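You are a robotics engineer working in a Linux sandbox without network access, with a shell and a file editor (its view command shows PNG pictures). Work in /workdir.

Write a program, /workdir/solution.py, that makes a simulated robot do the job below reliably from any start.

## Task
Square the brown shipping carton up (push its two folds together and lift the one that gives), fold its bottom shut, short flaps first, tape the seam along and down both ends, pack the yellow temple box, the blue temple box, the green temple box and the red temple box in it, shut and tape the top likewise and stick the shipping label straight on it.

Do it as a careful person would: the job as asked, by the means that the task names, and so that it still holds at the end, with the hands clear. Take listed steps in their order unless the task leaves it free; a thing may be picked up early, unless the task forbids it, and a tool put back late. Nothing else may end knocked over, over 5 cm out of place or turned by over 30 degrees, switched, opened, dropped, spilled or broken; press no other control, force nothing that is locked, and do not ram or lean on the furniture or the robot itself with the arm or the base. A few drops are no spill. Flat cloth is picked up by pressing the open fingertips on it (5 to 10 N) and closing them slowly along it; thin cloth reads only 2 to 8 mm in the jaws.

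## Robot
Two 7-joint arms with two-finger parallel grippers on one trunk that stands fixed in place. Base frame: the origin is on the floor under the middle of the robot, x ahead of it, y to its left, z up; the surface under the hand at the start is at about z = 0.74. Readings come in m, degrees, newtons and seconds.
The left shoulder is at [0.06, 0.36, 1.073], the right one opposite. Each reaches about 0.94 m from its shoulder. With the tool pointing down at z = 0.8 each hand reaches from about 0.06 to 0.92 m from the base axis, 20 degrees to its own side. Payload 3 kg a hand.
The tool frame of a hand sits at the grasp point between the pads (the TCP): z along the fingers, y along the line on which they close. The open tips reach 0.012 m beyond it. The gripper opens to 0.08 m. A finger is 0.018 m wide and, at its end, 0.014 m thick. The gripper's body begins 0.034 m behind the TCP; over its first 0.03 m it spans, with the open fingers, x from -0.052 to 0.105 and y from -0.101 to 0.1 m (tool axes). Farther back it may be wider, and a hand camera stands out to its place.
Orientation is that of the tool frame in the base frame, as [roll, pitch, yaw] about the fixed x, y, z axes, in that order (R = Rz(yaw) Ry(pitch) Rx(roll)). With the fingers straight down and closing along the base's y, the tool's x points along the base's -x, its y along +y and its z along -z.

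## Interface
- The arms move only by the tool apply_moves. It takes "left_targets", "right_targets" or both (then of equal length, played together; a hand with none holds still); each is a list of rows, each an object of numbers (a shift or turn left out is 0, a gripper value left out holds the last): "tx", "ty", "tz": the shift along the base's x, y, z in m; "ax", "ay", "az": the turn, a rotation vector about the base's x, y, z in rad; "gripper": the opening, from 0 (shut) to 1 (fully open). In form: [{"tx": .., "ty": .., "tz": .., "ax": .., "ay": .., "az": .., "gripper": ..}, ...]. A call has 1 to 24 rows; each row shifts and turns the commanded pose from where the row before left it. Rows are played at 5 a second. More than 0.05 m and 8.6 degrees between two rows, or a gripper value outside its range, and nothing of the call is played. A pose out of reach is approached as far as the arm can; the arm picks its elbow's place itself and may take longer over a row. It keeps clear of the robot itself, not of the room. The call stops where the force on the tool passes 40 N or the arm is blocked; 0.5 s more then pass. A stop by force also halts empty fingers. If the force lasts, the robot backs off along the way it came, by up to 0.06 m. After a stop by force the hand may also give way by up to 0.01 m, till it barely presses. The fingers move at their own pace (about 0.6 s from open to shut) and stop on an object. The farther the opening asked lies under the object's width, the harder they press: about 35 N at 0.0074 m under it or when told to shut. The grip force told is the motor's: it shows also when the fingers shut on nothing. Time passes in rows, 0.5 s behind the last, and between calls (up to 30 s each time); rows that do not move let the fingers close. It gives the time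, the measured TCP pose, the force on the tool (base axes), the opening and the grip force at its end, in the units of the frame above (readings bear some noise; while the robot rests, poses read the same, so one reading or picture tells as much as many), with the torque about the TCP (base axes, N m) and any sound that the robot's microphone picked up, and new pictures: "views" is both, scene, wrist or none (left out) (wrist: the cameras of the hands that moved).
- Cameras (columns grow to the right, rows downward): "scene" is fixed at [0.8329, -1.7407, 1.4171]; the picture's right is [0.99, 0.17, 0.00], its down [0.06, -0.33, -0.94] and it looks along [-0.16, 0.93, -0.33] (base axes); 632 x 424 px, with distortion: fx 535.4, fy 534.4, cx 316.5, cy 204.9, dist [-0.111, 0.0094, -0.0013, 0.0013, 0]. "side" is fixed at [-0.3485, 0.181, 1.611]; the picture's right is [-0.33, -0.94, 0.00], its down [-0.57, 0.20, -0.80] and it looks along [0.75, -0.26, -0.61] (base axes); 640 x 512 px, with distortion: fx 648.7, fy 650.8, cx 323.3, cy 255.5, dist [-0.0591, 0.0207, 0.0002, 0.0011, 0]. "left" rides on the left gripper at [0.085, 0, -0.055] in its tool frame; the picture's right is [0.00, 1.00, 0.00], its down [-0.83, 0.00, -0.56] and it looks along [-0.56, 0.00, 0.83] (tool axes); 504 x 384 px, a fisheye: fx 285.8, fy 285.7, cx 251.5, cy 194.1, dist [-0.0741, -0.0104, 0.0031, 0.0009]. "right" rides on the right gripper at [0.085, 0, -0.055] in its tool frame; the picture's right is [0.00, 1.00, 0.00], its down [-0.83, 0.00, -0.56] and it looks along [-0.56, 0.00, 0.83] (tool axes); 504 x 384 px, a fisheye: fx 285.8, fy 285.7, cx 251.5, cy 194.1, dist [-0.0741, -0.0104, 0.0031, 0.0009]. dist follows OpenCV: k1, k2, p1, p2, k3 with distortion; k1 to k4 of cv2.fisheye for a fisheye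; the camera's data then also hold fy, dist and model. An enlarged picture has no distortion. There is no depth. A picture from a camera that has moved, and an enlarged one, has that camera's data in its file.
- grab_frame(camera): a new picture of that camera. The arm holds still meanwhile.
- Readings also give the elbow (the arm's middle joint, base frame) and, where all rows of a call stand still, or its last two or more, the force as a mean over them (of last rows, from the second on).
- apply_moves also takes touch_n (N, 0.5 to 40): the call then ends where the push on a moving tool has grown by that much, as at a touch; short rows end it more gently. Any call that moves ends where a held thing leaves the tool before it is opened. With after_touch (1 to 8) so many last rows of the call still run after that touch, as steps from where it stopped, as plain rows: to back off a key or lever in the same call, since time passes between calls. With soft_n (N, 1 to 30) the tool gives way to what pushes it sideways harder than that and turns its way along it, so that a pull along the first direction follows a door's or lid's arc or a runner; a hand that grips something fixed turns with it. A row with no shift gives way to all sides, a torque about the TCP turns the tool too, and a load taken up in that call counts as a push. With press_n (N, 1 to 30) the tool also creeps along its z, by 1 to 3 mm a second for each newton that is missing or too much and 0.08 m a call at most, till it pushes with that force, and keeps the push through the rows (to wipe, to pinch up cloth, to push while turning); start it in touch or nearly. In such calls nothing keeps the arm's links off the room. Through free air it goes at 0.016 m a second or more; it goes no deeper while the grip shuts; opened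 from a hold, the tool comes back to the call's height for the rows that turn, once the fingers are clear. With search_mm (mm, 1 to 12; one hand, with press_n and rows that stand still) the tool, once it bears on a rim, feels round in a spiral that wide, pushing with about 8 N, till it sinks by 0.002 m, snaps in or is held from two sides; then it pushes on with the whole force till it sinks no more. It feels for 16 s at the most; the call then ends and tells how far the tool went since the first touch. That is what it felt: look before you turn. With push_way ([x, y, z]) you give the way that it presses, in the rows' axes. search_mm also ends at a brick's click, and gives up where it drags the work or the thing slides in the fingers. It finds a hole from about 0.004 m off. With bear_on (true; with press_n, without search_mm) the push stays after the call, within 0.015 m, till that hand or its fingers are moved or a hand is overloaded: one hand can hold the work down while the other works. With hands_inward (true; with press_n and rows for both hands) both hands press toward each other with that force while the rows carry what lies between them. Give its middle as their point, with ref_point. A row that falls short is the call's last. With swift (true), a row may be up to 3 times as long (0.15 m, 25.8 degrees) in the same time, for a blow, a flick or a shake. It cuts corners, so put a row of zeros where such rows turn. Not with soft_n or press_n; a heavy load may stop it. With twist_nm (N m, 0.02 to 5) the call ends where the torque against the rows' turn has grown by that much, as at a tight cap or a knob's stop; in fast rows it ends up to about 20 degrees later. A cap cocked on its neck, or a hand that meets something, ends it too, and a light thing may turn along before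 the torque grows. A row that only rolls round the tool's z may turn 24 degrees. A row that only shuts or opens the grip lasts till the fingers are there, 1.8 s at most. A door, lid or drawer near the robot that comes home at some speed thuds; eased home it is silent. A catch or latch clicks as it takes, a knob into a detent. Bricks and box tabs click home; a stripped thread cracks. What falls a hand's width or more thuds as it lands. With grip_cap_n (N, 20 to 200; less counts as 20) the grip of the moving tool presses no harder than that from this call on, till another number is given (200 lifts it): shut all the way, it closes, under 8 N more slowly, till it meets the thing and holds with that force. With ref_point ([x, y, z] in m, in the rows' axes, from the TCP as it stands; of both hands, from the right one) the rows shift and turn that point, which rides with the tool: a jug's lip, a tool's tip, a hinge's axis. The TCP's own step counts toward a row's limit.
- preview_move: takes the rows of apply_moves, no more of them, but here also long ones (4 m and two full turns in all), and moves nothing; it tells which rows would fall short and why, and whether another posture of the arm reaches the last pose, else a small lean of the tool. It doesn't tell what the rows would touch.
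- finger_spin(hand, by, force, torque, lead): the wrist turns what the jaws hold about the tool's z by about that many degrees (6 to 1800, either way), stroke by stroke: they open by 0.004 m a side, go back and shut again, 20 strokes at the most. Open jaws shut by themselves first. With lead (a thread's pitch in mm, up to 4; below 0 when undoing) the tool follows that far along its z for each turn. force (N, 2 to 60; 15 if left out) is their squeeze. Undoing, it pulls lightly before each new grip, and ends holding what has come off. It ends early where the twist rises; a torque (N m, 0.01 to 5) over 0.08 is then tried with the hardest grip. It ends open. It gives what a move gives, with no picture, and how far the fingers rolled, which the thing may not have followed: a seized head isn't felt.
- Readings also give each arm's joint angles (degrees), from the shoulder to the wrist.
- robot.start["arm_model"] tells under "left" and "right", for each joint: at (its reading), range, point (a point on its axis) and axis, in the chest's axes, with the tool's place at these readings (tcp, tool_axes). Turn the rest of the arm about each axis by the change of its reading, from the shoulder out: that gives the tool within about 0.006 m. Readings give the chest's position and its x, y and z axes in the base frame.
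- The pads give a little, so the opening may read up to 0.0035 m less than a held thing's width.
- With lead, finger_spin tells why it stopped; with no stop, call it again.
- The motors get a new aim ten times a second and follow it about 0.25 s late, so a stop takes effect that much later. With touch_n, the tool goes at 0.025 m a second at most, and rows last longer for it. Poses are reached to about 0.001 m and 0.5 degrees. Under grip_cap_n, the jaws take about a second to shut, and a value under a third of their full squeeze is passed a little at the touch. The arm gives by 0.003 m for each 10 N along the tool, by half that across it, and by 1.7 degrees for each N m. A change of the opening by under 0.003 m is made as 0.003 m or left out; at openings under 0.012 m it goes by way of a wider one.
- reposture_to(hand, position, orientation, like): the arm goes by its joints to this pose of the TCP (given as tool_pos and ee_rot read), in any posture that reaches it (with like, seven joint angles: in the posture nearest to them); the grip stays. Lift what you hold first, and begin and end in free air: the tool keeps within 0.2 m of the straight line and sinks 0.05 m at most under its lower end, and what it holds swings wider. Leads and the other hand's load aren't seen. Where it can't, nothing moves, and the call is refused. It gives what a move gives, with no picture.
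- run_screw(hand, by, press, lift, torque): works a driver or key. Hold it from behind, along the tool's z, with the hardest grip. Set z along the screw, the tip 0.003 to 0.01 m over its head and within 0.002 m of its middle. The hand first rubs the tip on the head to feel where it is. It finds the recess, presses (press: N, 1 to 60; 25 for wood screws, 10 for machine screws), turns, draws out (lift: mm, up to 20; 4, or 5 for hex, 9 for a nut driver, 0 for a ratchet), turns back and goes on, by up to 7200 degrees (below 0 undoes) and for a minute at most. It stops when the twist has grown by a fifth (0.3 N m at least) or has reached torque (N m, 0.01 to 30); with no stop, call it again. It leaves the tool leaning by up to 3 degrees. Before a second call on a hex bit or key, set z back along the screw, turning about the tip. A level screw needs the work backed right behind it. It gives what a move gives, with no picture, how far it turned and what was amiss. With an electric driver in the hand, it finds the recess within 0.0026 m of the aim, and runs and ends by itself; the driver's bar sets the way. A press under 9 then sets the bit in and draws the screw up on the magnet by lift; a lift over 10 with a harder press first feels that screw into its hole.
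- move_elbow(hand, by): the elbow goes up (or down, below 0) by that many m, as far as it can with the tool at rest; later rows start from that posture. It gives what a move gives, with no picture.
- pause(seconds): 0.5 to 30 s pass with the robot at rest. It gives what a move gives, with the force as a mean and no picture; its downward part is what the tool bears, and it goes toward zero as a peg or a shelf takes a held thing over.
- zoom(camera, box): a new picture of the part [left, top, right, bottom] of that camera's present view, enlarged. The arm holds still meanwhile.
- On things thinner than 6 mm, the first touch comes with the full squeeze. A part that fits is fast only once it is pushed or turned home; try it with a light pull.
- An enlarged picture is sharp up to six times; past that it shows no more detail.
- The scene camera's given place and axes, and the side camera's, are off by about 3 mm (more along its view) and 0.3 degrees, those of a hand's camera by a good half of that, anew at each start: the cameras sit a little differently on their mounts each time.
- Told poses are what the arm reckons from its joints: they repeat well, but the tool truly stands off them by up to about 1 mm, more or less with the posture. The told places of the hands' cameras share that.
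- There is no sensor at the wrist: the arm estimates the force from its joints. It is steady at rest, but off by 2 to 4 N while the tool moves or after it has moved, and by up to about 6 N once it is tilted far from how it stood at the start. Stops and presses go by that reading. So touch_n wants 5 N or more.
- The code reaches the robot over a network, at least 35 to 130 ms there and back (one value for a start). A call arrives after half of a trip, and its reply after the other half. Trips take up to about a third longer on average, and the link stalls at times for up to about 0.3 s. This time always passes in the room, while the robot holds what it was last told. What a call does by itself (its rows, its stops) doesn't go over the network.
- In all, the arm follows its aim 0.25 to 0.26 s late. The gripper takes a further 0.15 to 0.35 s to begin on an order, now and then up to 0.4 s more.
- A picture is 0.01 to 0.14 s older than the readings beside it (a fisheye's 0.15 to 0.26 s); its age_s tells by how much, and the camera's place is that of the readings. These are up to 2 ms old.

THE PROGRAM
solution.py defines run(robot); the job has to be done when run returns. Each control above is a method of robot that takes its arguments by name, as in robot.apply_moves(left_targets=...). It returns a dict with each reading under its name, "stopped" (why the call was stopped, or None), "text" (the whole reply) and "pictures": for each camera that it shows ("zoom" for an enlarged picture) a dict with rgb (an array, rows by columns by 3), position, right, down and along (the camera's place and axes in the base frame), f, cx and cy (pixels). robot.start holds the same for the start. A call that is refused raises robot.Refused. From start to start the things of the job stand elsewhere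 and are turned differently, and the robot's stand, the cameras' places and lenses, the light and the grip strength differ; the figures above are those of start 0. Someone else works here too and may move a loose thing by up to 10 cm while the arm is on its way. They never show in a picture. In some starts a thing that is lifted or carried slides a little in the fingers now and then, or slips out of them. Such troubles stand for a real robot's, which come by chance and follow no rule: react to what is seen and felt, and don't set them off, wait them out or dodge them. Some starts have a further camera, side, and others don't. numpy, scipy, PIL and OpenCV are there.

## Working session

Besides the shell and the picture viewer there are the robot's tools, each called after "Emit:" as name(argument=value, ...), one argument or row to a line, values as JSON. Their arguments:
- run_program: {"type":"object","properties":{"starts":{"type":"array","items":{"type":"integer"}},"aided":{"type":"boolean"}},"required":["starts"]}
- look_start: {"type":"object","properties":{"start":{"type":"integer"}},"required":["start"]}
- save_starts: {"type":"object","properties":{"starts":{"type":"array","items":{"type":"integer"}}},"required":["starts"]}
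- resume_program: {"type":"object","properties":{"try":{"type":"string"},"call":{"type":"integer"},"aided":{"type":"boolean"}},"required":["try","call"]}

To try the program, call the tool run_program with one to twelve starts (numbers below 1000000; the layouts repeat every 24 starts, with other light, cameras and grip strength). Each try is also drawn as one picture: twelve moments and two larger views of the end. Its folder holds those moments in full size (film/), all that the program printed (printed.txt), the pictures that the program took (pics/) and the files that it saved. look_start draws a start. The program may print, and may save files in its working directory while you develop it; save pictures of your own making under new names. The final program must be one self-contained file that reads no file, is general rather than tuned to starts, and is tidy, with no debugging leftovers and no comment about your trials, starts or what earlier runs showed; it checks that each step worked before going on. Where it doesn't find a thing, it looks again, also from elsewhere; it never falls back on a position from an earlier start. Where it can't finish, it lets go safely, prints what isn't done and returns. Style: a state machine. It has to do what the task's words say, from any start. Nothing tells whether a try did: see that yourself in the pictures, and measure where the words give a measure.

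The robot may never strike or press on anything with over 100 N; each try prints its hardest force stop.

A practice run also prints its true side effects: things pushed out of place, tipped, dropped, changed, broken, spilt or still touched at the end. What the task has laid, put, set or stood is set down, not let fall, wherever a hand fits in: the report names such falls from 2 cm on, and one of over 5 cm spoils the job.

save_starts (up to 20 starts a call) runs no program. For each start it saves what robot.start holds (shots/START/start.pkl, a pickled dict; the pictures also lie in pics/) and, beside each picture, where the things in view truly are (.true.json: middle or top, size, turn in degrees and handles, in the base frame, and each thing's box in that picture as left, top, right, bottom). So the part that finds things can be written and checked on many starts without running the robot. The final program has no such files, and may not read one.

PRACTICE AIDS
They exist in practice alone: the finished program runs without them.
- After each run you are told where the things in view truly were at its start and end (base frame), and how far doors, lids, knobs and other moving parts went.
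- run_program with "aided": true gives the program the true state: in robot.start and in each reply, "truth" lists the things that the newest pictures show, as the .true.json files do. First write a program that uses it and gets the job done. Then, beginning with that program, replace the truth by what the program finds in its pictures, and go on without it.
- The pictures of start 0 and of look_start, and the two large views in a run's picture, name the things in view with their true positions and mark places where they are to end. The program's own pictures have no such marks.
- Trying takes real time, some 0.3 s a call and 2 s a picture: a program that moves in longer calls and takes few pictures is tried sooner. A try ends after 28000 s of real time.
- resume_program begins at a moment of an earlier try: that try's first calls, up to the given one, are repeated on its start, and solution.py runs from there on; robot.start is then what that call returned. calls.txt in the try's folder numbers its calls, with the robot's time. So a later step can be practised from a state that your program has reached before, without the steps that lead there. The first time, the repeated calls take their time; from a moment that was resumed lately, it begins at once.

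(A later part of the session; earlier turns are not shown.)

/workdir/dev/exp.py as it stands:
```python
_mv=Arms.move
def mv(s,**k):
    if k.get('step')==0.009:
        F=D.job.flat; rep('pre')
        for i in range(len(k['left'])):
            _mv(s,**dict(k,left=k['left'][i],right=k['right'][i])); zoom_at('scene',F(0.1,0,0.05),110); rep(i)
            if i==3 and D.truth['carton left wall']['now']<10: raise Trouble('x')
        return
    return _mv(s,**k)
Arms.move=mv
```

```bash
cd /workdir; ls; ls src dev runs; cat build.sh; wc -l src/*
```

```text
__pycache__
build.sh
dev
pics
runs
shots
solution.py
src
start0
dev:
__pycache__
col.py
exp.py
k1.py
k2.py
k3.py
k4.py
kin.py
last.sh
lay.pkl
lib0.py
m.png
mos.py
t1.py
t2.py
tab.py
tab2.py
tab3.py
tab4.py
tail.py
top.py
vt.py

runs:
003_start3
004_start3
005_start3
006_start3
007_start2
008_start3
009_start3
010_start3
011_start3
012_start3
013_start3
014_start3
015_start3
016_start3
017_start3
018_start3
019_start3
020_start3
021_start3
022_start3
023_start3
024_start3
025_start3
026_start3
027_start3
028_start3
029_start3
030_start3
031_start3
032_start3
033_start3
034_start3
035_start3
036_start3

src:
10_geometry.py
20_models.py
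30_vision.py
40_arms.py
50_job.py
#!/bin/bash
# build.sh [resume_try call] ; env STOP, START ; FINAL=1 for the clean file
cd /workdir; cat src/[1-9]*.py > solution.py
if [ -z "$FINAL" ]; then
  cat dev/tail.py >> solution.py
  R=""; if [ -n "$1" ]; then R=$(ls /workdir/runs/$1*/st_$(printf %03d $2)_*.pkl | tail -1); fi
  echo "RESUME='$R'; STOP='$STOP'; START='$START'" >> solution.py; echo "resume=$R"
  [ -f dev/exp.py ] && cat dev/exp.py >> solution.py
fi
python3 -m py_compile solution.py && wc -l solution.py
  126 src/10_geometry.py
  121 src/20_models.py
  257 src/30_vision.py
   99 src/40_arms.py
  207 src/50_job.py
  810 total
```

```bash
cd /workdir; cat src/10_geometry.py src/20_models.py
```

```text
"""Erect, tape, pack, seal and label a shipping carton with two arms.

The job is a state machine (class Job). Everything is found with the hand cameras, by fitting
the outlines of simple solid models to the colours in the pictures. Units: m, degrees, N.
"""
import itertools

import cv2
import numpy as np
from scipy.spatial.transform import Rotation

TABLE_Z = 0.74
SHOULDER = {"left": np.array([0.06, 0.36, 1.073]), "right": np.array([0.06, -0.36, 1.073])}
OTHER = {"left": "right", "right": "left"}


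class Trouble(Exception):
    """A step did not go as it should."""


# ---------------------------------------------------------------- geometry

X, Y, Z = EYE = np.eye(3)


def vec(*values):
    return np.array(values, float)


def unit(v):
    return v / np.linalg.norm(v)


def sin(degrees):
    return np.sin(np.radians(degrees))


def cos(degrees):
    return np.cos(np.radians(degrees))


def bearing(v):
    return np.degrees(np.arctan2(v[1], v[0]))


def wrap(angle, period=360):
    return (angle + period / 2) % period - period / 2


def rot(axis, degrees):
    k = np.array([[0, -axis[2], axis[1]], [axis[2], 0, -axis[0]], [-axis[1], axis[0], 0]])
    return EYE + sin(degrees) * k + (1 - cos(degrees)) * k @ k


def aim(yaw, pitch=0, roll=0):
    """Tool axes: fingers down, leaning by pitch toward yaw and by roll to the left of it.
    The hand camera is on the side away from yaw."""
    return rot(Z, yaw) @ rot(Y, -pitch) @ rot(X, roll) @ np.diag([-1.0, 1.0, -1.0])


class Pose:
    """A place and an orientation. Called with local coordinates, it gives the parent's."""

    def __init__(self, p=(0, 0, 0), R=EYE):
        self.p, self.R = np.array(p, float), R

    def __call__(self, *point):
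        return np.asarray(point if len(point) == 3 else point[0], float) @ self.R.T + self.p

    def __matmul__(self, inner):
        return Pose(self(inner.p), self.R @ inner.R)

    def local(self, points):
        return (np.asarray(points) - self.p) @ self.R

    def inverse(self):
        return Pose(-self.p @ self.R, self.R.T)

    def at(self, x, y, z, R=EYE, point=(0, 0, 0)):
        """The pose with the local axes R whose own `point` lies at the local place x, y, z."""
        return self @ Pose(vec(x, y, z) - R @ point, R)

    def moved(self, shift):
        return Pose(self.p + shift, self.R)

    @property
    def yaw(self):
        return bearing(self.R[:, 0])


def on_table(x, y, yaw, height=0.0):
    return Pose((x, y, TABLE_Z + height), rot(Z, yaw))


def turn_between(a, b):
    return Rotation.from_matrix(b.R @ a.R.T).as_rotvec()


CORNERS = np.array(list(itertools.product((0, 1), repeat=3)))


class Block:
    """A cuboid from low to high in the axes of a pose."""

    def __init__(self, pose, low, high):
        self.pose, self.low, self.high = pose, np.array(low, float), np.array(high, float)

    def corners(self):
        return self.pose(self.low + CORNERS * (self.high - self.low))

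    def distance(self, points):
        """Signed distance of the nearest of the points; below 0 is inside."""
        p = self.pose.local(points)
        d = np.maximum(self.low - p, p - self.high)
        return (np.linalg.norm(np.maximum(d, 0), axis=1) + np.minimum(d.max(axis=1), 0)).min()

    def skin(self, spacing=0.012):
        counts = np.ceil((self.high - self.low) / spacing).astype(int) + 1
        grid = np.array(list(itertools.product(*[np.linspace(0, 1, n) for n in counts])))
        return self.pose(self.low + grid[((grid == 0) | (grid == 1)).any(axis=1)] * (self.high - self.low))


def cylinder(pose, x, y, radius, half):
    return pose([(x + radius * cos(a), y + radius * sin(a), z) for a in range(0, 360, 15) for z in (-half, half)])


# ---------------------------------------------------------------- models

TIP = vec(0, 0, 0.012)             # the end of the fingers, in tool axes
HEEL = vec(0.009, 0, 0.012)        # its edge on the camera's side
TOE = vec(-0.009, 0, 0.012)        # its other edge
FINGER = 0.0135                    # a fingertip's thickness
CAMERA = vec(0.085, 0, -0.055)
STROKE = 0.08


def hand_blocks(pose, opening):
    blocks = [Block(pose, (-0.03, -0.101, -0.107), (0.03, 0.101, -0.035)),
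              Block(pose, (-0.052, -0.03, -0.081), (-0.03, 0.03, -0.044)),
              Block(pose, (0.03, -0.015, -0.083), (0.112, 0.015, -0.048)),
              Block(pose, (-0.045, -0.045, -0.26), (0.045, 0.045, -0.107))]
    for side in (pose, pose.at(0, 0, 0, rot(Z, 180))):
        blocks += [Block(side, (-0.009, opening / 2, -0.012), (0.009, opening / 2 + FINGER, 0.012)),
                   Block(side, (-0.009, opening / 2, -0.035), (0.009, opening / 2 + 0.026, -0.012))]
    return blocks


def hand_skin(opening):
    return np.vstack([block.skin() for block in hand_blocks(Pose(), opening)])


def slack(hand, pose):
    """How much farther the arm could stretch toward this pose of its tool."""
    flange = pose(0, 0, -0.207) - SHOULDER[hand]
    along = flange @ pose.R[:, 2]
    return 0.70 - np.hypot(along, np.sqrt(max(flange @ flange - along ** 2, 0)) - 0.088)


def looking_at(target, distance, R):
    """The tool pose with the axes R whose camera has the target amid its free view."""
    return Pose(target - R @ (CAMERA + distance * vec(-sin(20), 0, cos(20))), R)


def clearance(points, obstacles):
    return min(block.distance(points) for block in obstacles)


# The carton's axes: x along the seam to the right, y away from the robot, z up.
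LONG, SHORT = 0.240, 0.170         # inside
WALL, FLAP, BOARD = 0.101, 0.086, 0.0035
INSET = 0.004                      # the short flaps' creases lie this far inside the long ones'


def tube(pose, shear=90, upper=(0, 0, 0, 0), lower=(0, 0, 0, 0)):
    """The carton's boards around a pose in the middle of its walls. The flaps' angles count
    inward from straight and are listed for the near, right, far and left wall."""
    a, b = X * LONG / 2, vec(cos(shear), sin(shear), 0) * SHORT / 2
    ring = [-a - b, a - b, a + b, -a + b]
    boards = []
    for i in range(4):
        start, side = ring[i], ring[(i + 1) % 4] - ring[i]
        wall = pose.at(*start, rot(Z, bearing(side)))
        length, half = np.linalg.norm(side), WALL / 2 - INSET * (i % 2)
        boards.append(Block(wall, (0, -BOARD, -half), (length, 0, half)))
        for sign, fold in ((1, upper[i]), (-1, lower[i])):
            crease = wall.at(0, -BOARD / 2, sign * half, rot(X, 90 - sign * (90 + fold)))
            boards.append(Block(crease, (0.002, -BOARD / 2, 0), (length - 0.002, BOARD / 2, FLAP)))
    return boards


def lying_carton(pose, shear):
    """The carton on its long wall, whose middle is the pose, with the bottom flaps to the robot."""
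    return tube(pose.at(SHORT / 2 * cos(shear), 0, BOARD + SHORT / 2 * sin(shear), rot(X, 90)), shear)


class Carton:
    """The standing carton: on its top flaps with the bottom up, or upright on its shut bottom."""

    def __init__(self, pose, upright, shear=90, flaps=(0, 0, 0, 0)):
        self.pose, self.upright, self.shear, self.flaps = pose, upright, shear, np.array(flaps, float)
        self.waist = WALL / 2 + (BOARD if upright else FLAP)
        self.crease = self.waist + WALL / 2
        self.top = self.crease + BOARD / 2

    def boards(self):
        return tube(self.pose.at(0, 0, self.waist), self.shear, self.flaps, [90 * self.upright] * 4)


BOX = vec(0.116, 0.042, 0.034)
BOX_POSTURES = (BOX, BOX[[0, 2, 1]], BOX[[1, 2, 0]])
PACKING_ORDER = ("yellow", "blue", "green", "red")


def box_block(pose, size=BOX):
    return Block(pose, size * (-0.5, -0.5, 0), size * (0.5, 0.5, 1))


# The tape gun's axes: x along the handle toward the head, z up as it lies; from the handle's middle.
GUN_HEIGHT = 0.029
ROLLER, ROLLER_RADIUS = vec(0.235, -0.0325, 0), 0.012
GUN_MIDDLE = vec(0.094, 0.018, 0)


def gun_shapes(pose):
    return [Block(pose, (-0.06, -0.011, -0.016), (0.065, 0.011, 0.016)).corners(),
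            cylinder(pose, 0.130, 0.027, 0.0535, 0.024)]


def gun_blocks(pose):
    return [Block(pose, (-0.06, -0.011, -0.03), (0.08, 0.011, 0.016)),
            Block(pose, (0.075, -0.045, -0.03), (0.25, 0.081, 0.028))]


LABEL = vec(0.114, 0.076, 0.0)
FEEDER_TOP = 0.075


def feeder_blocks(label):
    """The feeder and the label on it. The label's x runs along it, away from the free end."""
    return [Block(label, (-0.035, -0.06, -FEEDER_TOP), (0.085, 0.06, 0.002)),
            Block(label, -LABEL / 2 - Z * 0.004, LABEL / 2 + Z * 0.002)]


def corners_of(blocks):
    return [block.corners() for block in blocks]
```

```bash
cd /workdir; cat src/40_arms.py src/50_job.py dev/tail.py; cat dev/exp.py
```

```text
# ---------------------------------------------------------------- the arms

class Arms:
    """The robot's controls, by poses instead of rows."""

    def __init__(self, robot):
        self.robot, self.now, self.sounds = robot, dict(robot.start), ""
        self.target = {hand: self.pose(hand) for hand in SHOULDER}
        self.white = {hand: white_of(robot.start["pictures"][hand]) for hand in SHOULDER}

    def call(self, control, **arguments):
        try:
            reply = getattr(self.robot, control)(**arguments)
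        except self.robot.Refused as refusal:
            raise Trouble(f"the robot refused {control}: {refusal}") from None
        self.now.update(reply)
        self.sounds += f" {reply.get('heard') or ''}"
        return reply

    def pose(self, hand):
        R = Rotation.from_euler("xyz", self.now[hand + "_ee_rot"], degrees=True).as_matrix()
        return Pose(self.now[hand + "_tool_pos"], R)

    def force(self, hand):
        return np.array(self.now[hand + "_ft_force"])

    def opening(self, hand):
        return self.now[hand + "_width"]

    def listen(self):
        """What the microphone picked up since it was last asked."""
        sounds, self.sounds = self.sounds, ""
        return sounds

    def move(self, step=0.04, turn=7.0, rest=0, jaws=None, left=None, right=None, **options):
        """Lead the hands through their poses, both in step, by at most `step` and `turn` a row.
        `jaws` gives openings to take on the way. True if a touch that was asked for ended it."""
        paths = {hand: path if isinstance(path, list) else [path]
                 for hand, path in (("left", left), ("right", right)) if path is not None}
        rows, at = {hand: [] for hand in paths}, dict(self.target)
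        for i in range(max(map(len, paths.values()))):
            goals = {hand: path[min(i, len(path) - 1)] for hand, path in paths.items()}
            legs = {hand: np.r_[goal.p - at[hand].p, turn_between(at[hand], goal)] for hand, goal in goals.items()}
            count = int(max(max(np.linalg.norm(leg[:3]) / step, np.degrees(np.linalg.norm(leg[3:])) / turn)
                            for leg in legs.values()) * 0.9999) + 1
            for hand, leg in legs.items():
                row = dict(zip(("tx", "ty", "tz", "ax", "ay", "az"), map(float, leg / count)))
                rows[hand] += [dict(row) for _ in range(count)]
            at.update(goals)
        for hand in paths:
            rows[hand] += [{"tx": 0.0} for _ in range(rest)]
            if jaws and hand in jaws:
                rows[hand][0]["gripper"] = float(np.clip(jaws[hand] / STROKE, 0, 1))
        total = len(next(iter(rows.values())))
        for first in range(0, total, 24):
            reply = self.call("apply_moves", **{f"{h}_targets": rows[h][first:first + 24] for h in rows}, **options)
            short = [line for line in reply["text"].splitlines() if "out of reach" in line]
            if reply["stopped"] or short:
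                self.settle(*paths)
                if "touch_n" in options and not short and "changed" in reply["stopped"]:
                    return True
                raise Trouble(reply["stopped"] or short[0])
        self.target = at
        return False

    def settle(self, *hands):
        """Go on from where the hands truly are."""
        self.target.update({hand: self.pose(hand) for hand in hands})

    def fly(self, **arguments):
        """A move that ends in free air."""
        self.move(**arguments)
        self.settle(*[hand for hand in SHOULDER if arguments.get(hand) is not None
                      and np.linalg.norm(self.pose(hand).p - self.target[hand].p) > 0.003])

    def grip(self, **openings):
        """Set the jaws, and wait till they are there."""
        self.call("apply_moves", **{f"{hand}_targets": [{"gripper": float(np.clip(opening / STROKE, 0, 1))}]
                                    for hand, opening in openings.items()})

    def reposture(self, hand, pose, like):
        angles = Rotation.from_matrix(pose.R).as_euler("xyz", degrees=True)
        reply = self.call("reposture_to", hand=hand, position=pose.p.tolist(), orientation=angles.tolist(),
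                          like=[float(angle) for angle in like])
        self.settle(hand)
        if reply["stopped"]:
            raise Trouble(reply["stopped"])
        self.target[hand] = pose

    def shot(self, hand):
        picture = self.call("grab_frame", camera=hand)["pictures"][hand]
        other = self.pose(OTHER[hand])
        hiding = [Block(b.pose, b.low - 0.008, b.high + 0.008).corners()
                  for b in hand_blocks(other, self.opening(OTHER[hand]))]
        joints = (other(0, 0, -0.2), np.array(self.now[OTHER[hand] + "_elbow"]))
        hiding.append(np.vstack([joint + (CORNERS - 0.5) * 0.17 for joint in joints]))
        return Shot(picture, self.white[hand], hiding)


# ---------------------------------------------------------------- the job

def ramp(x, start, end):
    return float(np.clip((x - start) / (end - start), 0, 1))


def require(condition, complaint):
    if not condition:
        raise Trouble(complaint)


class Job:
    """Each state is a method that does one step, checks it and names the next state."""

    def __init__(self, robot):
        self.arms = Arms(robot)
        self.table = self.flat = self.carton = self.label = self.gun = self.gun_home = None
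        self.shear, self.boxes, self.packed = 2, {}, {}

    # ---- looking

    def obstacles(self, but=None):
        """The loose things on the table and the feeder."""
        return ([block for colour, block in self.boxes.items() if colour != but]
                + feeder_blocks(self.label) + gun_blocks(self.gun))

    def survey(self):
        """Find the flat carton, the table's edge, the tape gun, the label and the boxes."""
        arms, boxes = self.arms, {}
        flat = table = gun = label = None
        for dx, dy in ((0, 0), (0.06, -0.06), (-0.06, -0.04), (0.0, 0.08)):
            arms.fly(right=Pose((0.62 + dx, -0.36 + dy, TABLE_Z + 0.45), aim(45, -5)),
                     left=Pose((0.39 + dx, 0.03 + dy / 2, TABLE_Z + 0.36), aim(-45)), rest=1)
            right, left = arms.shot("right"), arms.shot("left")
            flat = flat or find_flat_carton(right, right.pose.p)
            if flat is None:
                continue
            table = table or find_table(right, flat)
            gun = gun or find_gun(right, flat(0.42, 0, 0), 0.35)
            for shot in (left, right):
                label = label or find_label(shot, flat(-0.25, 0.2, 0), 0.3, FEEDER_TOP, flat.yaw + 90)
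                for colour in PACKING_ORDER:
                    boxes[colour] = boxes.get(colour) or find_box(shot, colour, flat(-0.2, 0, 0), 0.38, postures=[BOX])
            if table and gun and label and all(boxes.values()):
                self.flat, self.table, self.label, self.boxes = flat, table, label, boxes
                self.gun = self.gun_home = gun
                return "open_tube"
        raise Trouble("not all the things of the job can be seen")

    def take_viewpoints(self, middle):
        """Both hands look at a point: the right one from the front, the left one from the left."""
        yaw = self.table.yaw
        self.arms.fly(right=looking_at(middle, 0.42, aim(yaw + 80, 5)),
                      left=looking_at(middle, 0.46, aim(yaw, 25)), rest=1)
        return [self.arms.shot(hand) for hand in SHOULDER]

    def see_lying(self, shots, spread=0.012):
        sights = coloured_sights(shots, "brown", self.flat(0.08, 0, 0.03), 0.29)
        found, score = fit(sights, lambda q: corners_of(lying_carton(on_table(*q[:3]), abs(q[3]))),
                           (*self.flat.p[:2], self.flat.yaw, self.shear), (spread, spread, 3, 2 + self.shear / 3))
        require(score > 0.5, "the lying carton is not where it was")
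        self.flat, self.shear = on_table(*found[:3]), abs(found[3]) if abs(found[3]) > 4.5 else 2

    def see_carton(self, shots=None, spread=0.012, shear=1.0, flaps=(3, 3, 3, 3)):
        """Measure the standing carton, starting from what is expected of it."""
        old = self.carton
        shots = shots or self.take_viewpoints(old.pose(0, 0, old.crease - 0.02))

        def carton(q):
            return Carton(on_table(*q[:3]), old.upright, q[3], q[4:])

        sights = coloured_sights(shots, "brown", old.pose(0, 0, old.waist + 0.02), 0.25 + spread)
        for widen in (1, 3):
            found, score = fit(sights, lambda q: corners_of(carton(q).boards()),
                               (*old.pose.p[:2], old.pose.yaw, old.shear, *old.flaps),
                               (spread * widen, spread * widen, 3 * widen, shear, *flaps),
                               pull=vec(0, 0, 0, 40, 40, 40, 40, 40))
            if score > 0.5:
                self.carton = carton(found)
                return self.carton
        raise Trouble("the standing carton is not where it was")

    # ---- erecting the carton

    def squeeze_poses(self, y, shear, give=0.0):
        """Both hands at the folds of the lying carton while it is opened to a shear. Late in the
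        stroke the left fold is lifted too, so that the rising wall clears the left hand."""
        late = ramp(shear, 35, 70)
        tilt = 9.5 * late
        left = self.flat.at(LONG * (0.5 - cos(tilt)) - 0.001, y, LONG * sin(tilt) + 0.005,
                            aim(0, 28 * late), TOE - Z * 0.004)
        right = self.flat.at(LONG / 2 + SHORT * cos(shear - tilt) + BOARD * sin(shear) + give, y,
                             BOARD + SHORT * sin(shear - tilt),
                             aim(0, 16 - 14 * late, 6 - 6 * late), HEEL - Z * 0.0055)
        return left, right

    def open_tube(self):
        """Push the two folds together and lift the one that gives."""
        arms, skin, others = self.arms, hand_skin(0), self.obstacles()

        def room(y):
            poses = [pose.moved(self.flat.R[:, 0] * shift) for shear in (2, 50, 84)
                     for pose, shift in zip(self.squeeze_poses(y, shear), (-0.005, 0.008))]
            return min(min(clearance(pose(skin), others) for pose in poses), 0.012) - 0.05 * abs(y + 0.01)

        for _ in range(3):
            planned, y = self.flat, max(np.arange(-0.035, 0.036, 0.005), key=room)
            left, right = self.squeeze_poses(y, self.shear)
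            along = self.flat.R[:, 0]
            arms.fly(left=left.moved(Z * 0.13), right=right.moved(Z * 0.13), jaws={"left": 0, "right": 0}, rest=1)
            self.see_lying([arms.shot(hand) for hand in SHOULDER])
            if np.linalg.norm(self.flat.p - planned.p) < 0.01:
                break
        left, right = self.squeeze_poses(y, self.shear)
        arms.move(left=[left.moved(Z * z - along * 0.005) for z in (0.05, 0.012)],
                  right=[right.moved(Z * z + along * 0.007) for z in (0.05, 0.012)], step=0.02)
        arms.move(left=[left.moved(-along * 0.005), left], right=right.moved(along * 0.007), step=0.002)
        free = arms.force("right") - arms.force("left")
        for give in np.arange(-0.003, -0.02, -0.002):
            arms.move(right=right.moved(along * give), step=0.002)
            if (arms.force("right") - arms.force("left") - free) @ along > 18:
                break
        stroke = [self.squeeze_poses(y, s, give + 0.005 * ramp(s, 20, 50))
                  for s in (5, 10, 20, 35, 45, 55, 65, 75, 84) if s > self.shear]
        stroke += [self.squeeze_poses(y, s, give + more)
                   for s, more in ((70, 0.005), (55, 0.005), (45, 0.005), (35, 0.014), (25, 0.028))]
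        left, right = map(list, zip(*stroke))
        arms.move(left=left, right=right, step=0.009, turn=3)
        arms.fly(left=left[-1].moved(Z * 0.16 - along * 0.004), right=right[-1].moved(Z * 0.14 + along * 0.02))
        self.shear = 24
        self.see_lying(self.take_viewpoints(self.flat(0.075, 0, 0.04)))
        require(self.shear > 17, "the carton did not stay open")
        return "stand_up"

    def stand_up(self):
        """Pinch the upper bottom flap and swing the carton onto its top flaps."""
        arms, flat = self.arms, self.flat
        x, height = SHORT / 2 * cos(self.shear) + 0.015, 1.5 * BOARD + SHORT * sin(self.shear)
        half = WALL / 2 + FLAP
        length = 2 * half - 0.011
        middle_y = np.clip(flat.local(self.table(self.table.local(flat(x, 0, 0))[0], 0.15, 0))[1], -0.09, 0.06)

        def holding(y, z, pitch):
            return flat.at(x, y, z, aim(0, 0, 90 - pitch))

        pitch = next(p for p in range(28, 50, 2) if height + 0.035 * sin(p) - 0.101 * cos(p) > 0.008 or p == 48)
        pinch = holding(half - length, height, pitch)
        back = -flat.R[:, 1]
        arms.fly(right=flat.at(x, -0.2, 0.26, aim(0, 0, 20)), jaws={"right": 0.036})
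        arms.reposture("right", pinch.moved(back * 0.06 + Z * 0.07), (-50, 25, 35, 134, 95, 36, -60))
        arms.move(right=[pinch.moved(back * 0.045 + Z * 0.012), pinch], step=0.015)
        arms.move(right=pinch.moved(Z * 0.01), jaws={"right": 0}, step=0.002, rest=3)
        require(0.002 < arms.opening("right") < 0.009, "the flap is not in the jaws")
        foot = middle_y - SHORT / 2 * sin(self.shear)
        swing = [holding(half + (foot - half) * t / 90 - length * cos(t) + height * sin(t),
                         length * sin(t) + height * cos(t) + 0.012, max(pitch, t)) for t in range(15, 91, 15)]
        arms.move(right=swing, step=0.025, turn=5)
        arms.move(right=swing[-1].moved(-Z * 0.010), step=0.004)
        arms.grip(right=0.036)
        arms.fly(right=swing[-1].moved(Z * 0.07))
        self.carton = Carton(flat.at(x - 0.015, middle_y, 0), False, self.shear + 7)
        self.see_carton(shear=6)
        return "square"

    def work_pose(self):
        """Where the carton is folded and taped: clear of the boxes, in reach of both hands."""
        outline = Block(Pose(), (-LONG / 2, -SHORT / 2, 0), (LONG / 2, SHORT / 2, 0.03)).skin()
        start = self.table.local(SHOULDER["left"])[0] + 0.85
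        poses = [self.table.at(start + shift, 0.155, 0, rot(Z, -24)) for shift in np.arange(0, 0.1, 0.01)]
        return next((pose for pose in poses if clearance(pose(outline), self.obstacles()) > 0.025), poses[-1])

    def square(self):
        """Take both short flaps and bend the carton past square, so that it springs back to it."""
        arms, carton, goal = self.arms, self.carton, self.work_pose()
        rim = carton.crease - INSET + FLAP

        def holding(pose, shear, z):
            half = vec(LONG / 2 + BOARD / 2 * sin(shear), -BOARD / 2 * cos(shear), 0)
            half -= 0.01 * vec(cos(shear), sin(shear), 0)
            return (pose.at(*(Z * (rim - 0.005 + z) - half), aim(shear - 180, -22)),
                    pose.at(*(Z * (rim - 0.005 + z) + half), aim(shear)))

        def between(share):
            return on_table(*(carton.pose.p + share * (goal.p - carton.pose.p))[:2],
                            carton.pose.yaw + share * wrap(goal.yaw - carton.pose.yaw))

        left, right = holding(carton.pose, carton.shear, 0)
        over = left.moved(Z * 0.05 - left.R[:, 2] * 0.03)
        arms.fly(left=[Pose(over.p + Z * 0.05 - self.table.R[:, 0] * 0.15, aim(self.table.yaw - 80)), over],
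                 right=[right.moved(Z * 0.12 + self.table.R[:, 0] * 0.03), right.moved(Z * 0.06)],
                 jaws={"left": 0.034, "right": 0.034})
        arms.move(left=[left.moved(Z * 0.03), left], right=[right.moved(Z * 0.03), right], step=0.015)
        arms.grip(left=0, right=0)
        require(all(0.002 < arms.opening(hand) < 0.009 for hand in SHOULDER), "a short flap is not in the jaws")
        path = [holding(carton.pose, carton.shear, 0.01)]
        path += [holding(between(ramp(s, carton.shear, 100)), s, 0.01) for s in np.linspace(carton.shear, 137, 12)[1:]]
        path += [holding(goal, s, 0.01) for s in (125, 110, 98, 88)] + [holding(goal, 88, 0)]
        left, right = map(list, zip(*path))
        arms.move(left=left, right=right, step=0.015, turn=5)
        arms.grip(left=0.034, right=0.034)
        arms.fly(left=left[-1].moved(Z * 0.06), right=right[-1].moved(Z * 0.06))
        arms.fly(left=Pose(left[-1].p + Z * 0.12 - self.table.R[:, 0] * 0.12, aim(self.table.yaw - 60)),
                 right=right[-1].moved(Z * 0.18))
        self.carton = Carton(goal, False, 88)
        require(self.see_carton(shear=4).shear > 80, "the carton is not square")
        return "fold_short_flaps"



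# ======== DEV ========
import pickle, os, glob, time, traceback, sys
np.set_printoptions(precision=3, suppress=True, linewidth=200)
_fit = fit; LOG = []
def fit(sights, model, *a, **k):
    r = _fit(sights, model, *a, **k); ims = []
    for v, w in sights:
        im = np.dstack([w * 100 + 128] * 3).astype(np.uint8); im[~v.shown] = (90, 60, 60)
        cs, _ = cv2.findContours(v.outline(model(r[0])), cv2.RETR_LIST, cv2.CHAIN_APPROX_NONE); cv2.drawContours(im, cs, -1, (0, 0, 255), 1)
        cv2.putText(im, f'{r[1]:.2f}', (5, 25), 0, 0.8, (0, 255, 255), 2); ims.append(im)
    LOG.append(r[1]); cv2.imwrite(f'fit_{D.n:03d}_{len(LOG):03d}.jpg', np.hstack(ims)); return r
class D: n = 0; truth = {}; job = None
class Proxy:
    def __init__(s, r): s._r = r; s.start = r.start; s.Refused = r.Refused
    def __getattr__(s, k):
        def f(**a):
            r = getattr(s._r, k)(**a); D.n += 1
            for t in r.get('truth') or []: D.truth[t['name'].replace('brown shipping ', '')] = dict(t, n=D.n)
            D.log.write(f"{D.n} {k} t={r.get('t')} " + ' '.join(f"{h[0]}{mm(r[h + '_tool_pos'])} F{mm(r[h + '_ft_force'], 1)} w{r[h + '_width'] * 1000:.1f} q{mm(r[h + '_joint angles'], 1)}" for h in SHOULDER if h + '_width' in r and (h + '_targets' in a or a.get('hand') == h)) + f" {r.get('heard') or ''} {r.get('stopped') or ''}\n"); D.log.flush()
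            return r
        return f
def mm(x, k=1000): return '[' + ' '.join(f'{a * k:.0f}' for a in x) + ']'
def joints():
    o = ''
    for n, t in sorted(D.truth.items()):
        if 'now' in t and abs(t['now']) > 1.5 and 'back wall' not in n and 'right wall' not in n and t['n'] >= D.n - 2:
            w = n.split()[1:]; o += {'back': 'K'}.get(w[0], w[0][0].upper()) + w[1][0] + f"{t['now']:.0f} "
    return o
def rep(tag='', hands=('left', 'right'), pic=None):
    j = D.job; a = j.arms
    if pic: a.call('grab_frame', camera=pic)
    K = j.carton.pose if j.carton else j.flat
    print(' ', D.n, tag, joints(), ' '.join(f"{h[0]}{mm(K.local(a.pose(h).p))} F{mm(a.force(h) @ K.R, 1)} w{a.opening(h) * 1000:.0f} e{np.linalg.norm(a.pose(h).p - a.target[h].p) * 1000:.0f}" for h in hands), flush=True)
_see = Job.see_carton
def see(s, *a, **k):
    old = s.carton
    try: return _see(s, *a, **k)
    finally:
        c = s.carton; o = f"  {D.n} see d{mm(old.pose.local(c.pose.p)[:2])} y{c.pose.yaw:.1f} sh{c.shear:.0f} fl{mm(c.flaps, 1)} s{LOG[-1]:.2f}"
        t = D.truth.get('carton')
        if t and t['n'] >= D.n - 2:
            b = vec(cos(c.shear), sin(c.shear), 0) * SHORT / 2 + Y * BOARD / 2; p = c.pose.local(t['centre'])
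            o += f" err{mm((p - b * np.sign(p[1]))[:2])} {wrap(t['yaw'] - c.pose.yaw, 180):.1f} " + joints()
        print(o, flush=True)
Job.see_carton = see
_seel = Job.see_lying
def seel(s, *a, **k):
    old = s.flat
    try: return _seel(s, *a, **k)
    finally:
        t = D.truth.get('carton'); print(f"  {D.n} lying d{mm(old.local(s.flat.p)[:2])} sh{s.shear:.0f} s{LOG[-1]:.2f}", f"err{mm(s.flat.local(t['centre'])[:2])} {t['yaw'] - s.flat.yaw:.1f} " + joints() if t else '', flush=True)
Job.see_lying = seel
def dev_job(robot):
    D.log = open('log.txt', 'w'); robot = Proxy(robot); state = 'survey'
    if RESUME:
        D.n, state, d, ad = pickle.load(open(RESUME, 'rb'))
        def thaw(x):
            if isinstance(x, tuple) and len(x) == 3 and isinstance(x[0], str) and x[0] == 'obj':
                o = object.__new__(globals()[x[1]]); o.__dict__.update(thaw(x[2])); return o
            return {k: thaw(v) for k, v in x.items()} if isinstance(x, dict) else [thaw(v) for v in x] if isinstance(x, list) else x
        robot.start = dict(robot.start, pictures={h: {'rgb': np.ones((384, 504, 3))} for h in SHOULDER})
        job = Job(robot); job.__dict__.update(thaw(d)); now = job.arms.now; job.arms.__dict__.update(thaw(ad)); job.arms.now.update(now)
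    else: job = Job(robot)
    D.job = job; return job, START or state
def save(job, state):
    def freeze(x):
        if isinstance(x, (Pose, Block, Carton)): return ('obj', type(x).__name__, freeze(x.__dict__))
        return {k: freeze(v) for k, v in x.items() if k not in ('pictures', 'truth')} if isinstance(x, dict) else [freeze(v) for v in x] if isinstance(x, list) else x
    pickle.dump((D.n, state, freeze({k: v for k, v in job.__dict__.items() if k != 'arms'}), freeze({k: v for k, v in job.arms.__dict__.items() if k != 'robot'})), open(f'st_{D.n:03d}_{state}.pkl', 'wb'))
def run(robot):
    job, state = dev_job(robot); t0 = time.time(); first = True
    while state and hasattr(job, state) and (first or state != STOP):
        save(job, state); print(D.n, state, f"t={job.arms.now['t']:.0f} real={time.time() - t0:.0f}", flush=True); first = False
        try: state = getattr(job, state)()
        except Trouble as e:
            print(D.n, 'TROUBLE', str(e)[:300], [f'{f.name}:{f.lineno}' for f in traceback.extract_tb(sys.exc_info()[2])[1:]]); rep(); return
    save(job, state); print(D.n, 'end', state, f"real={time.time() - t0:.0f}")
def zoom_at(cam, P, half=60):
    sys.path.insert(0,'/workdir/dev'); import lib0
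    a=D.job.arms; pic=a.call('grab_frame',camera=cam)['pictures'][cam] if cam not in D.__dict__ else getattr(D,cam); setattr(D,cam,pic) if cam in('scene','side') else None
    u,v=lib0.project(pic,P)[0]; H,W=pic['rgb'].shape[:2]; hv=half*H/W
    u=np.clip(u,half,W-half); v=np.clip(v,hv,H-hv); a.call('zoom',camera=cam,box=[int(u-half),int(v-hv),int(u+half),int(v+hv)])
_mv=Arms.move
def mv(s,**k):
    if k.get('step')==0.009:
        F=D.job.flat; rep('pre')
        for i in range(len(k['left'])):
            _mv(s,**dict(k,left=k['left'][i],right=k['right'][i])); zoom_at('scene',F(0.1,0,0.05),110); rep(i)
            if i==3 and D.truth['carton left wall']['now']<10: raise Trouble('x')
        return
    return _mv(s,**k)
Arms.move=mv
```

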